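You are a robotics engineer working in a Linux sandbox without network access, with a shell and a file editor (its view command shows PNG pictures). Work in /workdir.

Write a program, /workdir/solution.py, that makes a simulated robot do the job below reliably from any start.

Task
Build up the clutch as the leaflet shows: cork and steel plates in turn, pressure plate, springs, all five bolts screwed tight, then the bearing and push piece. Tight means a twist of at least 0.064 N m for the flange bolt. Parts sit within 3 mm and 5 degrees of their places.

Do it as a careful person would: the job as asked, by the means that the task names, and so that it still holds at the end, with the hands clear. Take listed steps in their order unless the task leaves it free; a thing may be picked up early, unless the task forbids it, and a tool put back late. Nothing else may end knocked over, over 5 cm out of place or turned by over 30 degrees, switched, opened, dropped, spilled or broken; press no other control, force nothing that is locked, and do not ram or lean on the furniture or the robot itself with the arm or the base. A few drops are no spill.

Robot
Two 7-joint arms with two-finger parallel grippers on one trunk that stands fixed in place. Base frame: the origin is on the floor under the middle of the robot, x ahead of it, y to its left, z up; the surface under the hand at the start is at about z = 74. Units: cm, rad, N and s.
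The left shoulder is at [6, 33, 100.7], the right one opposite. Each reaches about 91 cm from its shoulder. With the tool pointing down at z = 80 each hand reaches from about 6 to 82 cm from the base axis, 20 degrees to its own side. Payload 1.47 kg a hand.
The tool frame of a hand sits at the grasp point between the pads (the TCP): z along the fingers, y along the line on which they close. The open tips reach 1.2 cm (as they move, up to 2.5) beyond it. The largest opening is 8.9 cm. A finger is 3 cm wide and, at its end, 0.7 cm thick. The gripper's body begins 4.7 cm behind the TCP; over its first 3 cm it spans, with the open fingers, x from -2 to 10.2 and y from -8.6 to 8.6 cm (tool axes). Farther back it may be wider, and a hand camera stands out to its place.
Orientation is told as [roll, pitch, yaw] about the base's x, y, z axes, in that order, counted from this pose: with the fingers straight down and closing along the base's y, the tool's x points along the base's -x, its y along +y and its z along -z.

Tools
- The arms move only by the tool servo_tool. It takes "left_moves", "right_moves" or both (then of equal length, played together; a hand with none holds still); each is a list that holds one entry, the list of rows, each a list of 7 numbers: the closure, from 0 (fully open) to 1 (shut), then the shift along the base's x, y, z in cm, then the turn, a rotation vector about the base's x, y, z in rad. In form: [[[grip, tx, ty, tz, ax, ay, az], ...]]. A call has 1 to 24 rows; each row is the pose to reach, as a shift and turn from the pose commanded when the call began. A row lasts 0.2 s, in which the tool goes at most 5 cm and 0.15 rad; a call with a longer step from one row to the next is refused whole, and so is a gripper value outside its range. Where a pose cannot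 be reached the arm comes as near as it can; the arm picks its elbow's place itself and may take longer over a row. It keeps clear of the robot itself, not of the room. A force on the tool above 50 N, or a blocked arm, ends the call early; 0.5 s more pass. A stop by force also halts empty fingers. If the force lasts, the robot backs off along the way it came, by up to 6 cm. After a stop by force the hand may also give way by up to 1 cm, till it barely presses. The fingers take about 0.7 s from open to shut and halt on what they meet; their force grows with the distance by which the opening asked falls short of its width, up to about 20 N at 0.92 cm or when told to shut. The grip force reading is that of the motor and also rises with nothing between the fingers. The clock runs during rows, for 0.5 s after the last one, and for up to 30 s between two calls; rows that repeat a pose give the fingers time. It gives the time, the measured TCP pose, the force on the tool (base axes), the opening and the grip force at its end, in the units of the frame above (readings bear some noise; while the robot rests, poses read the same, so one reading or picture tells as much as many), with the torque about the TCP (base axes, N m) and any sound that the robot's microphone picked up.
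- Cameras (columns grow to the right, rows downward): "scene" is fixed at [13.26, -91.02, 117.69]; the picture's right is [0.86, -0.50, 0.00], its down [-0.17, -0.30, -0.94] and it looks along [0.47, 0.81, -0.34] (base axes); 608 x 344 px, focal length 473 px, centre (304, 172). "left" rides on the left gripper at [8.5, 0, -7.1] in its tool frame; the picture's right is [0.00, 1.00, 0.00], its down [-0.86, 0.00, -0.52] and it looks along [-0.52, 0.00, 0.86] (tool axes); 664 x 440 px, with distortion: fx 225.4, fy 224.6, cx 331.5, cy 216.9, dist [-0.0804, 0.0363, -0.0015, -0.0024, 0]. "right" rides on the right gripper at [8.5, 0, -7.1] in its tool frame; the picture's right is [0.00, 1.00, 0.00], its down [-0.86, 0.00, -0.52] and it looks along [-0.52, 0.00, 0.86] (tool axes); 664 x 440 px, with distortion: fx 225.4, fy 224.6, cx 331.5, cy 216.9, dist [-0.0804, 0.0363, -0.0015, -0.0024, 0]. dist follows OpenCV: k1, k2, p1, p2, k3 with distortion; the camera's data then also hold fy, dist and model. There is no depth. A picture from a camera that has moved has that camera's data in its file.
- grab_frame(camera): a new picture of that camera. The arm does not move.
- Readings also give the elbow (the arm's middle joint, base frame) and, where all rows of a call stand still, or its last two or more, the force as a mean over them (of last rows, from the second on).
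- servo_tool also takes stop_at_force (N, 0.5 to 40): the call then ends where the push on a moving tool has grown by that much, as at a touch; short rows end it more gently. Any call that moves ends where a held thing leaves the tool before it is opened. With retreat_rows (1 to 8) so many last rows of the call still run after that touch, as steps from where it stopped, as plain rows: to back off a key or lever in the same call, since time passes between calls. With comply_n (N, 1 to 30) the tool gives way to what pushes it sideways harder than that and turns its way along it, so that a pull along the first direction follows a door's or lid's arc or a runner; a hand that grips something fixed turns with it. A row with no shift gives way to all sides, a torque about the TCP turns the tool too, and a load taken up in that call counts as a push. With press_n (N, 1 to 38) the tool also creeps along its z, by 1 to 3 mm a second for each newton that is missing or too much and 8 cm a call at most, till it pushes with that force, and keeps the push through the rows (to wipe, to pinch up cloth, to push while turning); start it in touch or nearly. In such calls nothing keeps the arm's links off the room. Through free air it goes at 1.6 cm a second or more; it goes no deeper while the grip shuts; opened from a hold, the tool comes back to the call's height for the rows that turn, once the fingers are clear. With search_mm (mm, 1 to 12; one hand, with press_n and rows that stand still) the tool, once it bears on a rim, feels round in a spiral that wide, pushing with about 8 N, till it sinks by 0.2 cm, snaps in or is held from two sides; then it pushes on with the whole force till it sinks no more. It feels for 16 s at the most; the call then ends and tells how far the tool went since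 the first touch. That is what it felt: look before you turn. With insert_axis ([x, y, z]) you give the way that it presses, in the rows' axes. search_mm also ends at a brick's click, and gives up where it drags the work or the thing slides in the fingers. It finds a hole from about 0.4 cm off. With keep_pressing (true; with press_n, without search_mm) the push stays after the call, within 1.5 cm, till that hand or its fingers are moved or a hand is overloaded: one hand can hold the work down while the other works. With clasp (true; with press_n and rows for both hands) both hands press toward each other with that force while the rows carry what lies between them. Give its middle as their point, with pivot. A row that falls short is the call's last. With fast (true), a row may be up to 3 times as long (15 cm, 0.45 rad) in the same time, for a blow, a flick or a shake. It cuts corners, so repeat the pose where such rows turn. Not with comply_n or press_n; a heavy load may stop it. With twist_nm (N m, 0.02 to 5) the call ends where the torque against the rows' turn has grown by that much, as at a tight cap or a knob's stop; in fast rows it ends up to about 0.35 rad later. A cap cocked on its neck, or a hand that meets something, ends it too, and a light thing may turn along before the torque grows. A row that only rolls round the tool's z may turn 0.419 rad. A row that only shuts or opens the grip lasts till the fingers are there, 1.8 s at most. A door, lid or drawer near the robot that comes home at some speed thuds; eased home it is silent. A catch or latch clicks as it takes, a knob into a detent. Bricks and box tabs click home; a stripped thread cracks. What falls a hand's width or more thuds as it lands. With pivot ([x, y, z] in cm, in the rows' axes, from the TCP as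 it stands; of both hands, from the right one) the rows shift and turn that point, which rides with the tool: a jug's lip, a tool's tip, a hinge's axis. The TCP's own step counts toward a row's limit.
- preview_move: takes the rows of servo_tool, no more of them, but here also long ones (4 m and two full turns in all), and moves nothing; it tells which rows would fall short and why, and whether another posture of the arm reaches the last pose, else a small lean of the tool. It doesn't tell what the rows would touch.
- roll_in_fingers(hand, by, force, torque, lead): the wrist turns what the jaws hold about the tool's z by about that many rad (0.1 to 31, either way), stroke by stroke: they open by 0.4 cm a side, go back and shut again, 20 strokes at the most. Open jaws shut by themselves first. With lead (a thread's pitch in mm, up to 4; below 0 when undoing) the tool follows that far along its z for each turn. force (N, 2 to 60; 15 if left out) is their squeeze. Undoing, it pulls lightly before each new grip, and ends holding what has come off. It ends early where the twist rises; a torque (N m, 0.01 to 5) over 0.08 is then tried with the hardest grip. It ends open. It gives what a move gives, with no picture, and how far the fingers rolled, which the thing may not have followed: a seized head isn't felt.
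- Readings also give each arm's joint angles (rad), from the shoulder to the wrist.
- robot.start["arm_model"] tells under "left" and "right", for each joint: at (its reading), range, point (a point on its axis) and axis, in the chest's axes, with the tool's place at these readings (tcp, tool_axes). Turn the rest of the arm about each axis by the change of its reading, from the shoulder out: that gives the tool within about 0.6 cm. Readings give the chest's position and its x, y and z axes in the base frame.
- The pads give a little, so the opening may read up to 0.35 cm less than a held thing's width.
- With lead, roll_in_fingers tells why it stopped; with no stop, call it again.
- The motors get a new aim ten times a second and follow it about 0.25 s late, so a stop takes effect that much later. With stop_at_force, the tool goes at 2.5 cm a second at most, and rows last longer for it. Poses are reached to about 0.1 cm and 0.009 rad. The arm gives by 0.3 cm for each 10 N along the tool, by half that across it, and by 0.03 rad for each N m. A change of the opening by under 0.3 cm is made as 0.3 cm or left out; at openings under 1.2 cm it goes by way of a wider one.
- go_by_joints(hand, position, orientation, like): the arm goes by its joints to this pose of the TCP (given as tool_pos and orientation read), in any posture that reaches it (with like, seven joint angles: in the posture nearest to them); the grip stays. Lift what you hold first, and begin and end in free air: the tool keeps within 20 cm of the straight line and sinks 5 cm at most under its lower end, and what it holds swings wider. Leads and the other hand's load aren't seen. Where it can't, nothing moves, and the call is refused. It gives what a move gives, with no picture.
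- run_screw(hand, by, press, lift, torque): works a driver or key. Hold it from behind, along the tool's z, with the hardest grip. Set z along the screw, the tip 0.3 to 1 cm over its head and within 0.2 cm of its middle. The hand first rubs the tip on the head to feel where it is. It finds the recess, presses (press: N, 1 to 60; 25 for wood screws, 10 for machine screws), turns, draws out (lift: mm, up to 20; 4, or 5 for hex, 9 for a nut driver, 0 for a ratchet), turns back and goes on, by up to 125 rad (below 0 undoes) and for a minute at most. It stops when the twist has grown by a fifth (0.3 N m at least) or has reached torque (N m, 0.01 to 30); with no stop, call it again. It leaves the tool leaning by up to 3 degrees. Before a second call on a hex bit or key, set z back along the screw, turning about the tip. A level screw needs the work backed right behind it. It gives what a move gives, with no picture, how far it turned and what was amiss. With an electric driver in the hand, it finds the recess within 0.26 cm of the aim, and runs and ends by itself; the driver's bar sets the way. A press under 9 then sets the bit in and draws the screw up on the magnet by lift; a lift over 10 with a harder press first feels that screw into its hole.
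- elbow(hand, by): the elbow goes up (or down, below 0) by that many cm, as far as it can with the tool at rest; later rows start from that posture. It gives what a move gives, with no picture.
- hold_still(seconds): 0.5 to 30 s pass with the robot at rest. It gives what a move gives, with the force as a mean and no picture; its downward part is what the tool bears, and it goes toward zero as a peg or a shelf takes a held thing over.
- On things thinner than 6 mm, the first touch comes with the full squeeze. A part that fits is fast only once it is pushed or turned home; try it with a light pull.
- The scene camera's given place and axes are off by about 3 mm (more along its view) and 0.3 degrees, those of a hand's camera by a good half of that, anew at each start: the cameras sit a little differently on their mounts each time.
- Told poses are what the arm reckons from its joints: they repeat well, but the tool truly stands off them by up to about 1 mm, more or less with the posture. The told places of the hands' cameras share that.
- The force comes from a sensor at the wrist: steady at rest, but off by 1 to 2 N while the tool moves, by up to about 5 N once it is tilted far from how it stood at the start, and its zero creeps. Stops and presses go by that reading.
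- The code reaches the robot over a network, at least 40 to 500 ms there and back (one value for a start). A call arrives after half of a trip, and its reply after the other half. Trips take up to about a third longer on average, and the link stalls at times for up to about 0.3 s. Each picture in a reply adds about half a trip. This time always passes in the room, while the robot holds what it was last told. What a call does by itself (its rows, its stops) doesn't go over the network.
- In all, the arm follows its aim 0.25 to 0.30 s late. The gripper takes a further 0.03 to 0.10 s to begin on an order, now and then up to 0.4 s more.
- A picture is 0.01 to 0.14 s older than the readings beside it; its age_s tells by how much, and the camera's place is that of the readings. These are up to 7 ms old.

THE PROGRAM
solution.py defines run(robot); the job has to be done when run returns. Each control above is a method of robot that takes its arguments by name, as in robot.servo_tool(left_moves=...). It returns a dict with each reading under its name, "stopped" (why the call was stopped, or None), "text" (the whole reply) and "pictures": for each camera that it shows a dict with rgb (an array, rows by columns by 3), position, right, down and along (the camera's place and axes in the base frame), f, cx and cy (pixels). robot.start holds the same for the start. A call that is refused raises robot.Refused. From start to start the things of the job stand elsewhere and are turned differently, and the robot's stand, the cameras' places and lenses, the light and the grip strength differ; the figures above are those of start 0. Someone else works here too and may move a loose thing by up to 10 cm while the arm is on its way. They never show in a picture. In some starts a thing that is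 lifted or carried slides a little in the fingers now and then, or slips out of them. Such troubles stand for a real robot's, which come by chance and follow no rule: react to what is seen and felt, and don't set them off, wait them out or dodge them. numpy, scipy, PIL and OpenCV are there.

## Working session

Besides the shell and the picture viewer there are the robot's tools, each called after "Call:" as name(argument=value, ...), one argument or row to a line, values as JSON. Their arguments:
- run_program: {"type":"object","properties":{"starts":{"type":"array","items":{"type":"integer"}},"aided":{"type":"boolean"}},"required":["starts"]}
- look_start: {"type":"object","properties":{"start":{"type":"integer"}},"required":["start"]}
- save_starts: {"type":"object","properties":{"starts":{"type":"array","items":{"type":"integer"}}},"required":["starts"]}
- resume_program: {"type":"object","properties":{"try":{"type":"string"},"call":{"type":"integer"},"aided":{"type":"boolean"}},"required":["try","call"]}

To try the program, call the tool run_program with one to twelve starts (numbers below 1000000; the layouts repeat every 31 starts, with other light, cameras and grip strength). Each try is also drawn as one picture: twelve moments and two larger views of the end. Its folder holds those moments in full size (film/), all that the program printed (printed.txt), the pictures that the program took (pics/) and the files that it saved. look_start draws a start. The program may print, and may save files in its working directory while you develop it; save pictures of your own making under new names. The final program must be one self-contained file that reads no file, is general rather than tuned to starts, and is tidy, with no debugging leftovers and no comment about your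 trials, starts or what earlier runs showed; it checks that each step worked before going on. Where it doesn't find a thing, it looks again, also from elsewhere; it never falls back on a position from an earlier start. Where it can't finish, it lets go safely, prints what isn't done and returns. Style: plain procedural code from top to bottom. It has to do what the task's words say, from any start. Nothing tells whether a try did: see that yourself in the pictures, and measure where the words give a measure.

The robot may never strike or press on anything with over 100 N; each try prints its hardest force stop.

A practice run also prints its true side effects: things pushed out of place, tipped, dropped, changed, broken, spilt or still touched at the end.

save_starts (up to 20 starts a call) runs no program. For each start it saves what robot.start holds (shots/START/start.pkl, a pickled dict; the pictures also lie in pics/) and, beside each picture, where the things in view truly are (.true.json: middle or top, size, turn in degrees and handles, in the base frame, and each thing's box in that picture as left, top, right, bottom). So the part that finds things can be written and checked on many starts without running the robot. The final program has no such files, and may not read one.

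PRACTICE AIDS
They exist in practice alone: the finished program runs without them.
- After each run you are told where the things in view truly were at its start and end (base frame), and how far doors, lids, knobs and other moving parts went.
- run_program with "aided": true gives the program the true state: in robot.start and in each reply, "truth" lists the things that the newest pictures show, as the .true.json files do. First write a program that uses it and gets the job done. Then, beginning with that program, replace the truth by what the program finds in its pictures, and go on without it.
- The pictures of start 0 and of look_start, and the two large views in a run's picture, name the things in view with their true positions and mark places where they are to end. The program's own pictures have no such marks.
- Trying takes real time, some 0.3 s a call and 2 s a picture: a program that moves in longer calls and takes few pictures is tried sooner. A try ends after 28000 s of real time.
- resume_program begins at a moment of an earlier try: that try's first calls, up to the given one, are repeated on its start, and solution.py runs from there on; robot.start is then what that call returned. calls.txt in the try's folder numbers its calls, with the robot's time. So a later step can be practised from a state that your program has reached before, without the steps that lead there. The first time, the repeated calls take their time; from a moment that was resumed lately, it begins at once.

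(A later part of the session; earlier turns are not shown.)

```bash
cd /workdir; wc -l dev/*.py | tail -50; cat dev/build.sh; cat dev/x_probe.py
```

```text
    75 dev/b_views.py
    59 dev/base.py
   530 dev/c_find.py
    11 dev/d1.py
   292 dev/d_plan.py
    51 dev/dv.py
    37 dev/e1.py
    44 dev/e2.py
    28 dev/e3.py
    20 dev/e4.py
    40 dev/e5.py
    39 dev/e6.py
    66 dev/e7.py
   445 dev/e_job.py
    21 dev/kin.py
    86 dev/m1.py
    32 dev/mkresume.py
    13 dev/pics.py
     9 dev/show.py
     5 dev/sub.py
    23 dev/t1.py
    31 dev/t10.py
    11 dev/t11.py
    14 dev/t12.py
    19 dev/t13.py
    28 dev/t14.py
    18 dev/t15.py
    17 dev/t16.py
     8 dev/t17.py
    14 dev/t18.py
    11 dev/t19.py
    20 dev/t2.py
    23 dev/t20.py
    22 dev/t21.py
    22 dev/t22.py
     6 dev/t23.py
    12 dev/t24.py
    11 dev/t25.py
     7 dev/t3.py
    10 dev/t4.py
    25 dev/t5.py
    19 dev/t6.py
     9 dev/t7.py
    14 dev/t8.py
     5 dev/t9.py
    44 dev/util.py
    59 dev/v1.py
    22 dev/x_probe.py
    18 dev/x_resume.py
  2662 total
#!/bin/sh
# usage: build.sh [final | extra.py]
cd /workdir/dev
if [ "$1" = final ]; then cat a_motion.py b_views.py c_find.py d_plan.py e_job.py | grep -v '#D$' > ../solution.py
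else cat a_motion.py b_views.py c_find.py d_plan.py e_job.py $1 > ../solution.py; fi
python -m py_compile ../solution.py; wc -l ../solution.py; python -m pyflakes ../solution.py 2>/dev/null
def feel_in(hand,p,R,entry,_feel=feel_in):
    kind=world.held[hand].kind
    _feel(hand,p,R,entry)
    c=pose(hand)[0]; low=UP*(entry-(.7 if kind=='spring' else .55)); top=entry+.45
    def state():
        look(hand); t=as_held(world.held[hand],*pose(hand)); return truth_of(kind,t.centre)
    move(hand,level(c)+UP*top); log('CENTRE',c-p,state())
    for name in ('force9','comply','search2'):
      for r in (.12,.2,.3):
        for d in ((1,0),(0,1),(-1,0),(0,-1))[:4 if r==.2 else 2]:
            o=r*unit(level(R[:,:2]@d)); q=level(c)+o; t0=world.readings['time']
            settle(hand,q+UP*top,R,.04); a=(pose(hand)[0]-c)@R
            if name=='force9': lower(hand,q+low,R,.15,9)
            else:
                lower(hand,q+low,R,.15,2.5)
                if pose(hand)[0][2]>entry-.3:
                    if name=='comply': move(hand,rest=8,press_n=7,comply_n=1)
                    else: move(hand,rest=4,press_n=5,search_mm=2,insert_axis=[0,0,-1])
            b=pose(hand)[0]; f=np.array(world.readings[hand+'_contact_force'])@R; t=world.readings['time']-t0
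            move(hand,level(b)+UP*top)
            log('PROBE',kind,name,a[:2],'->',((b-c)@R)[:2],'depth',entry-b[2],f,'%.0fs'%t,state())
    _feel(hand,level(c)+UP*p[2],R,entry)
```

Call:
resume_program(
  try="018_start7",
  call=363,
  aided=true,
)

```text
start 7: the program ran to its end; ended at 1522 s after 588 calls; force stops 0; side effects: none; picture: runs/019_start7/film.png
truly, at the start (base frame, cm): cork friction plate middle [48.9, 21.6, 75.5], turned -92.0 degrees; steel clutch plate middle [47.4, -20.4, 75.5], turned -79.0 degrees; cork friction plate middle [49.5, 37.6, 75.5], turned -66.0 degrees; steel clutch plate middle [47.3, -36.4, 75.5], turned -57.0 degrees; cork friction plate middle [71.5, 19.0, 75.5], turned -38.0 degrees; steel clutch plate middle [66.0, -36.1, 75.5], turned -31.0 degrees; cork friction plate middle [71.5, 35.0, 75.5], turned -12.0 degrees; pressure plate middle [71.5, -19.0, 75.6], turned -73.0 degrees; clutch spring middle [79.2, 24.8, 75.6], turned 110.0 degrees; clutch spring middle [65.3, 27.8, 74.7], turned -96.0 degrees; clutch spring middle [50.7, 12.9, 74.7], turned 177.0 degrees; clutch spring middle [42.6, -26.8, 75.6], turned 162.0 degrees; clutch spring middle [47.4, -21.9, 75.2], turned 89.0 degrees; release bearing middle [77.0, -6.2, 75.9], turned 114.0 degrees; push piece middle [59.2, -9.3, 75.2], turned -172.0 degrees; flange bolt middle [69.0, 8.0, 75.5], turned -90.0 degrees
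truly, at the end (base frame, cm): cork friction plate middle [56.6, 0.0, 78.6], turned -135.0 degrees; cork friction plate middle [56.5, 0.0, 79.5], turned -45.0 degrees; cork friction plate middle [56.6, 0.0, 78.1], turned -90.0 degrees; cork friction plate middle [56.5, -0.1, 79.1], turned 45.0 degrees; pressure plate middle [56.5, 0.0, 80.7], turned -91.0 degrees; clutch spring middle [59.3, 0.0, 80.9], turned 108.0 degrees; clutch spring middle [54.2, 1.7, 80.9], turned -95.0 degrees; clutch spring middle [57.4, -2.7, 80.9], turned -8.0 degrees; clutch spring middle [57.4, 2.7, 80.9], turned 177.0 degrees; clutch spring middle [54.2, -1.6, 80.9], turned 36.0 degrees; release bearing middle [77.0, -6.2, 75.9], turned 114.0 degrees; push piece middle [59.2, -9.3, 75.2], turned -172.0 degrees; flange bolt middle [59.4, 0.0, 82.7], turned -126.0 degrees; flange bolt middle [66.0, 6.5, 74.8], turned 0.0 degrees; flange bolt middle [69.0, 0.0, 75.5], turned -90.0 degrees; flange bolt middle [64.4, -8.9, 74.9], turned -92.0 degrees
The clutch is built up.
```

```bash
cd /workdir; grep -E "PROBE|CENTRE" runs/019_start7/log.txt | cut -c1-220; cat dev/a_motion.py
```

```text
686 CENTRE [0.05, -0.05, 0.87] TRUTH [0.07, 0.13, 0.03] yaw -8 tilt 180
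694 PROBE spring force9 [0.18, -0.02] -> [-0.03, -0.03] depth 0.81 [-0.41, 0.7, -0.2] 7s TRUTH [-0.08, 0.11, -0.05] yaw -8 tilt 180
700 PROBE spring force9 [0.0, 0.13] -> [-0.02, 0.12] depth 0.69 [-0.43, 0.25, -0.2] 6s TRUTH [-0.01, 0.03, -0.06] yaw -7 tilt 178
708 PROBE spring force9 [0.23, -0.09] -> [0.16, 0.1] depth 0.74 [-1.92, 0.07, -0.4] 7s TRUTH [-0.01, 0.02, -0.03] yaw -8 tilt 176
714 PROBE spring force9 [-0.0, 0.23] -> [0.02, 0.08] depth 0.8 [0.45, -0.03, -0.1] 4s TRUTH [-0.06, 0.1, -0.06] yaw -8 tilt 177
721 PROBE spring force9 [-0.23, -0.03] -> [-0.12, -0.01] depth 0.76 [0.34, 0.38, -0.2] 6s TRUTH [0.01, 0.15, -0.08] yaw -7 tilt 179
728 PROBE spring force9 [-0.05, -0.18] -> [-0.0, -0.1] depth 0.64 [-1.27, 2.81, -0.9] 7s TRUTH [0.02, 0.0, -0.1] yaw -7 tilt 179
733 PROBE spring force9 [0.32, -0.01] -> [0.44, 0.09] depth 0.09 [-0.58, -0.01, -8.9] 4s TRUTH [-0.06, -0.01, -0.06] yaw -8 tilt 176
741 PROBE spring force9 [-0.0, 0.3] -> [0.11, 0.39] depth -0.0 [-0.66, 0.26, -1.0] 7s TRUTH [-0.11, -0.05, -0.06] yaw -7 tilt 176
748 PROBE spring comply [0.14, -0.04] -> [0.07, 0.06] depth 0.72 [-0.28, 0.51, -0.2] 6s TRUTH [-0.07, 0.04, -0.0] yaw -8 tilt 177
756 PROBE spring comply [0.03, 0.15] -> [-0.0, 0.09] depth 0.45 [-0.51, -0.28, -0.2] 7s TRUTH [-0.05, 0.12, 0.03] yaw -7 tilt 178
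765 PROBE spring comply [0.21, -0.04] -> [0.13, 0.05] depth 1.81 [-3.38, -1.05, -5.3] 9s TRUTH [-0.04, -0.0, -0.09] yaw -7 tilt 177
775 PROBE spring comply [0.04, 0.16] -> [-0.0, 0.26] depth 0.02 [-1.15, 0.2, -7.1] 8s TRUTH [-0.03, 0.05, -0.02] yaw -7 tilt 177
784 PROBE spring comply [-0.28, -0.04] -> [-0.17, 0.01] depth 0.03 [-1.22, -0.11, -6.9] 9s TRUTH [-0.11, 0.03, -0.04] yaw -8 tilt 177
794 PROBE spring comply [0.06, -0.18] -> [0.01, -0.05] depth 2.19 [-0.47, 1.19, -0.1] 9s TRUTH [-0.02, -0.02, 0.04] yaw -8 tilt 178
804 PROBE spring comply [0.29, -0.0] -> [0.43, 0.09] depth 0.12 [-0.07, 1.08, -6.1] 8s TRUTH [-0.05, 0.01, 0.08] yaw -8 tilt 176
813 PROBE spring comply [-0.0, 0.26] -> [0.05, 0.34] depth 0.08 [-1.07, 0.15, -6.8] 9s TRUTH [-0.04, 0.04, 0.01] yaw -7 tilt 176
821 PROBE spring search2 [0.09, 0.08] -> [0.08, -0.01] depth 0.66 [-0.17, 0.91, -0.3] 6s TRUTH [0.02, -0.01, -0.01] yaw -7 tilt 177
829 PROBE spring search2 [-0.03, 0.09] -> [0.07, 0.05] depth 0.7 [0.11, -0.41, -0.2] 7s TRUTH [-0.05, 0.08, -0.02] yaw -7 tilt 178
842 PROBE spring search2 [0.15, 0.02] -> [0.01, 0.0] depth 2.85 [-1.0, 0.46, -0.7] 12s TRUTH [-0.01, 0.08, -0.02] yaw -7 tilt 179
857 PROBE spring search2 [-0.1, 0.17] -> [-0.02, -0.03] depth 2.82 [-0.42, 0.47, -1.0] 14s TRUTH [0.02, 0.06, 0.11] yaw -7 tilt 179
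868 PROBE spring search2 [-0.22, 0.02] -> [-0.11, 0.02] depth 2.86 [-0.63, 0.71, -0.9] 10s TRUTH [-0.05, 0.11, 0.06] yaw -7 tilt 180
880 PROBE spring search2 [-0.01, -0.18] -> [0.03, -0.02] depth 2.85 [-0.58, 0.8, -0.9] 11s TRUTH [0.03, 0.06, 0.12] yaw -7 tilt 179
896 PROBE spring search2 [0.31, 0.06] -> [-0.08, 0.04] depth 2.9 [-0.84, 0.14, -1.1] 15s TRUTH [-0.01, 0.07, 0.0] yaw -7 tilt 179
910 PROBE spring search2 [0.01, 0.3] -> [0.03, -0.02] depth 2.82 [-0.87, 0.5, -0.8] 13s TRUTH [0.01, 0.05, 0.07] yaw -7 tilt 179
985 CENTRE [-0.07, 0.02, 0.07] TRUTH [0.17, -0.04, -0.14] yaw -130 tilt 0
993 PROBE bolt force9 [0.14, 0.03] -> [0.21, 0.05] depth -0.05 [-1.21, 1.53, -7.4] 7s TRUTH [0.09, -0.11, -0.11] yaw -130 tilt 1
1000 PROBE bolt force9 [0.04, 0.16] -> [0.05, 0.13] depth -0.05 [-1.5, 0.72, -7.3] 6s TRUTH [0.1, -0.04, -0.1] yaw -130 tilt 0
1006 PROBE bolt force9 [0.22, -0.02] -> [0.25, 0.04] depth -0.06 [-1.42, 0.66, -7.5] 5s TRUTH [0.1, -0.09, -0.12] yaw -130 tilt 0
1013 PROBE bolt force9 [-0.03, 0.2] -> [0.08, 0.18] depth -0.06 [-0.21, -0.09, -0.2] 6s TRUTH [0.14, -0.05, -0.14] yaw -130 tilt 0
1020 PROBE bolt force9 [-0.24, -0.02] -> [-0.07, -0.01] depth 0.33 [2.63, -0.91, -1.91] 6s TRUTH [0.1, -0.1, -0.16] yaw -130 tilt 0
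1028 PROBE bolt force9 [0.04, -0.12] -> [0.07, -0.21] depth -0.06 [-1.17, 1.11, -6.8] 7s TRUTH [0.15, -0.06, -0.11] yaw -130 tilt 1
1035 PROBE bolt force9 [0.33, 0.01] -> [0.36, -0.07] depth -0.07 [-1.87, 0.12, -7.6] 6s TRUTH [0.13, -0.04, -0.12] yaw -130 tilt 0
1043 PROBE bolt force9 [0.02, 0.31] -> [0.11, 0.33] depth -0.08 [-0.06, -0.08, 0.0] 7s TRUTH [0.15, -0.1, -0.1] yaw -130 tilt 0
1052 PROBE bolt comply [0.12, -0.01] -> [0.15, 0.04] depth -0.07 [0.55, 0.05, -6.1] 8s TRUTH [0.14, -0.13, -0.12] yaw -130 tilt 0
1060 PROBE bolt comply [0.0, 0.1] -> [0.09, 0.11] depth -0.09 [0.1, 0.29, -7.3] 7s TRUTH [0.13, -0.14, -0.14] yaw -130 tilt 1
1069 PROBE bolt comply [0.18, 0.09] -> [0.25, -0.03] depth -0.07 [-0.33, -0.38, -6.4] 8s TRUTH [0.18, -0.13, -0.15] yaw -130 tilt 0
1079 PROBE bolt comply [0.06, 0.15] -> [0.09, 0.14] depth -0.08 [0.08, -0.21, -6.6] 8s TRUTH [0.14, -0.12, -0.14] yaw -130 tilt 0
1088 PROBE bolt comply [-0.19, 0.0] -> [-0.13, -0.01] depth 0.3 [0.1, 0.29, -6.1] 9s TRUTH [0.15, -0.14, 0.14] yaw -130 tilt 0
1098 PROBE bolt comply [-0.02, -0.22] -> [0.11, -0.22] depth -0.09 [-0.94, -0.01, -7.8] 8s TRUTH [0.17, -0.09, -0.15] yaw -130 tilt 0
1107 PROBE bolt comply [0.33, 0.08] -> [0.37, 0.03] depth -0.12 [0.49, 0.75, -6.6] 9s TRUTH [0.15, -0.08, -0.17] yaw -130 tilt 0
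1117 PROBE bolt comply [0.01, 0.29] -> [0.08, 0.26] depth -0.08 [-0.56, 0.59, -7.4] 8s TRUTH [0.16, -0.1, -0.14] yaw -130 tilt 1
1131 PROBE bolt search2 [0.08, 0.01] -> [-0.08, -0.04] depth 0.3 [1.0, 0.73, 0.1] 13s TRUTH [-0.01, -0.03, -0.39] yaw -130 tilt 0
1144 PROBE bolt search2 [-0.01, 0.08] -> [-0.06, -0.03] depth 0.33 [-0.05, 0.56, 0.3] 12s TRUTH [-0.02, 0.04, -0.63] yaw -130 tilt 0
1160 PROBE bolt search2 [0.19, 0.01] -> [0.6, -0.57] depth 0.9 [0.18, 0.37, -0.2] 15s TRUTH [0.23, -0.2, -0.02] yaw -130 tilt 4
1175 PROBE bolt search2 [-0.1, 0.24] -> [-0.19, -0.01] depth 0.36 [0.02, 0.64, -0.0] 14s TRUTH [0.12, -0.06, -0.51] yaw -130 tilt 0
1182 PROBE bolt search2 [-0.26, -0.0] -> [-0.23, 0.01] depth 0.31 [0.5, -0.03, 0.9] 6s TRUTH [0.11, -0.14, -0.56] yaw -130 tilt 0
1199 PROBE bolt search2 [0.02, -0.21] -> [0.27, -0.89] depth 0.89 [0.14, 0.79, 0.2] 16s TRUTH [0.32, -0.3, -0.01] yaw -130 tilt 7
1212 PROBE bolt search2 [0.33, -0.01] -> [0.67, -0.03] depth 0.93 [0.22, -0.05, -0.1] 11s TRUTH [0.35, -0.24, -0.03] yaw -130 tilt 4
1235 PROBE bolt search2 [0.04, 0.31] -> [-0.22, 0.96] depth 1.03 [0.03, 0.5, 0.5] 22s TRUTH [0.28, -0.25, 0.01] yaw -130 tilt 3
import pickle, sys, zlib  #D
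from functools import lru_cache
from itertools import combinations, product
from types import SimpleNamespace as Record

import cv2
import numpy as np
from scipy.ndimage import gaussian_filter1d
from scipy.optimize import least_squares
from scipy.spatial.transform import Rotation

# Lengths are in cm, angles in rad, forces in N.
PI = np.pi
UP = np.array([0., 0., 1.])
POINTING_DOWN = np.diag([-1., 1., -1.])
SIDE = {'left': 1, 'right': -1}
OTHER = {'left': 'right', 'right': 'left'}
WIDEST = 8.88
CAMERA_AT = np.array([8.5, 0., -7.1])
CAMERA_LOOKS = np.array([-.52, 0., .854])

world = Record()
def log(*a):  #D
    open('log.txt', 'a').write('%.0f ' % world.readings.get('time', 0) + ' '.join(str(np.round(x, 2).tolist()) if isinstance(x, (np.ndarray, float)) else str(x) for x in a) + '\n')  #D


class Setback(Exception):
    """A step has not worked out; the job looks again and has another go."""


# ---------------------------------------------------------------- geometry

def norm(v):
    return np.linalg.norm(v, axis=-1)


def unit(v):
    return v / np.maximum(norm(v), 1e-9)[..., None]


def turn(vector):
    return cv2.Rodrigues(np.asarray(vector, float))[0]


def turn_z(angle):
    return turn(UP * angle)


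def turn_vector(R):
    return Rotation.from_matrix(R).as_rotvec()


def angle_between(R, Q):
    return np.arccos(np.clip(((R * Q).sum() - 1) / 2, -1, 1))


def turn_onto(a, b):
    """The shortest turn that takes direction a to direction b."""
    across = np.cross(a, b)
    return turn(unit(across) * np.arctan2(norm(across), a @ b) if norm(across) > 1e-9 else [PI * (a @ b < 0), 0, 0])


def polar(angle, radius=1.):
    return np.stack([radius * np.cos(angle), radius * np.sin(angle), 0. * angle], -1)


def heading(v):
    return np.arctan2(v[..., 1], v[..., 0])


def wrap(angle, period=2 * PI):
    return (angle + period / 2) % period - period / 2


def level(v):
    return v * [1, 1, 0]


def frame(x, z):
    """Axes (as columns) with the given z and with x as near to the given one as can be."""
    z = unit(np.asarray(z, float))
    y = unit(np.cross(z, x))
    return np.stack([np.cross(y, z), y, z], -1)


# ---------------------------------------------------------------- arms

def call(control, **arguments):
    reply = getattr(world.robot, control)(**arguments)
    world.readings.update(reply)
    if reply.get('stopped'): log('   stopped:', reply['stopped'][:100])  #D
    if 'heard' in reply['text']: log('   HEARD', [l for l in reply['text'].split('\n') if 'heard' in l])  #D
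    return reply


def pose(hand):
    angles = world.readings[hand + '_orientation']
    return world.readings[hand + '_tool_pos'] - world.offset[hand], Rotation.from_euler('xyz', angles).as_matrix() @ POINTING_DOWN


def gap(hand):
    return world.readings[hand + '_finger_gap']


def joints(hand):
    return np.array(world.readings[hand + '_joint angles'])


def tip_reach(opening):
    """How far the finger tips stand beyond the TCP."""
    return np.interp(opening, [0, 1.8, 3.6, 5.3, 7, 8.9], [2.48, 2.54, 2.48, 2.28, 1.9, 1.26])


def shoulder(hand):
    return np.array(world.arms[hand]['point'][0]) + world.chest


def forward_kinematics(hand, q):
    arm = world.arms[hand]
    R, shift, points, axes = np.eye(3), world.chest, [], []
    for point, axis, angle in zip(arm['point'], arm['axis'], q - arm['at']):
        points.append(R @ point + shift)
        axes.append(R @ axis)
        step = turn(axes[-1] * angle)
        R, shift = step @ R, step @ (shift - points[-1]) + points[-1]
    return R @ arm['tcp'] + shift, R @ np.transpose(arm['tool_axes']), np.array(points), np.array(axes)


def posture(hand, p, R):
    """Elbow-up joint angles for a tool pose, or None where the arm does not reach it with ease."""
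    if norm(p - 20 * R[:, 2] - shoulder(hand)) > 73:
        return None
    q = np.array([-SIDE[hand] * heading(p - shoulder(hand)), .4, 0, 1.6, 0, 1.2, 0])
    _, Q, _, axes = forward_kinematics(hand, q)
    rest = Q.T @ R
    q[6] = np.arctan2(rest[1, 0] - rest[0, 1], rest[0, 0] + rest[1, 1]) * np.sign(axes[6] @ Q[:, 2])
    share = np.array([1, 1, .1, 1, 1, 1, 1])
    for _ in range(30):
        x, Q, points, axes = forward_kinematics(hand, q)
        error = np.r_[(p - x) / 30, turn_vector(R @ Q.T)]
        if norm(error) < 1e-3:
            low, high = np.transpose(world.arms[hand]['range'])
            margin = np.array([.1, .1, .1, .5, .1, .1, .3])
            return q if (q > low + margin).all() and (q < high - np.minimum(margin, .3)).all() else None
        J = np.vstack([np.cross(axes, x - points).T / 30, axes.T]) * share
        step = J.T @ np.linalg.solve(J @ J.T + 1e-4 * np.eye(6), error) * share
        q = q + step * min(1, .4 / max(abs(step).max(), 1e-9))
        q[6] = wrap(q[6])
    return None


def follow(hand, poses, **options):
    """Plays a list of tool poses, one a row, in as few calls as the limits allow."""
    while poses:
        p0, R0 = pose(hand)
        rows = []
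        while poses and len(rows) < 24 and (not rows or norm(np.array(rows[-1][4:])) < 2.6):
            p, R = poses.pop(0)
            rows.append([world.closure[hand], *map(float, p - p0), *map(float, turn_vector(R @ R0.T))])
        reply = call('servo_tool', **{hand + '_moves': [rows]}, **options)
        if reply['stopped']:
            break
    return reply


def move(hand, p=None, R=None, opening=None, step=4., rest=0, **options):
    """A straight move of the tool, with the fingers going to an opening on the way."""
    p0, R0 = pose(hand)
    shift = np.zeros(3) if p is None else p - p0
    swing = np.zeros(3) if R is None else turn_vector(R @ R0.T)
    if opening is not None:
        world.closure[hand] = float(np.clip(1 - opening / WIDEST, 0, 1))
    count = int(max(1, np.ceil(norm(shift) / step), np.ceil(norm(swing) / .13)))
    shares = [*np.linspace(0, 1, count + 1)[1:], *[1.] * rest]
    return follow(hand, [(p0 + s * shift, turn(s * swing) @ R0) for s in shares], **options)


def settle(hand, p, R, within=.05):
    """Works off what the arm has left of a move."""
    for _ in range(4):
        p0, R0 = pose(hand)
        swing = turn_vector(R @ R0.T)
        if norm(p - p0) < within and norm(swing) < .008:
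            break
        gain = 1 if norm(p - p0) > .3 else .65
        move(hand, p0 + gain * (p - p0), turn(gain * swing) @ R0)


def go_by_joints(hand, p, R):
    angles = Rotation.from_matrix(R @ POINTING_DOWN).as_euler('xyz')
    q = posture(hand, p, R)
    try:
        call('go_by_joints', hand=hand, position=p.tolist(), orientation=angles.tolist(),
             like=(joints(hand) if q is None else q).tolist())
    except world.robot.Refused:
        log('   REFUSED go_by_joints', hand, p)  #D
        return False
    return True


def swing_path(hand, p, R, pace):
    """Tool poses on a straight line to p, turning as the joints would, so that the wrist does not wind up."""
    (p0, R0), q0, q1 = pose(hand), joints(hand), posture(hand, p, R)
    if q1 is None:
        raise Setback('a place is out of reach')
    shares = np.linspace(0, 1, 25)
    turns = [R0, *(forward_kinematics(hand, q0 + s * (q1 - q0))[1] for s in shares[1:-1]), R]
    if angle_between(R0, R) < .5 and abs(q1[6] - q0[6]) < 2:
        turns = [turn(s * turn_vector(R @ R0.T)) @ R0 for s in shares]
    steps = [turn_vector(b @ a.T) for a, b in zip(turns, turns[1:])]
    count = int(np.ceil(max(norm(p - p0) / 3.3, 24 * norm(np.array(steps)).max() / .115) / pace)) + 1
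    path = []
    for s in np.linspace(0, 1, count + 1)[1:]:
        s = (s + s * s * (3 - 2 * s)) / 2
        k = min(int(24 * s), 23)
        path.append((p0 + s * (p - p0), turn((24 * s - k) * steps[k]) @ turns[k]))
    return path
```

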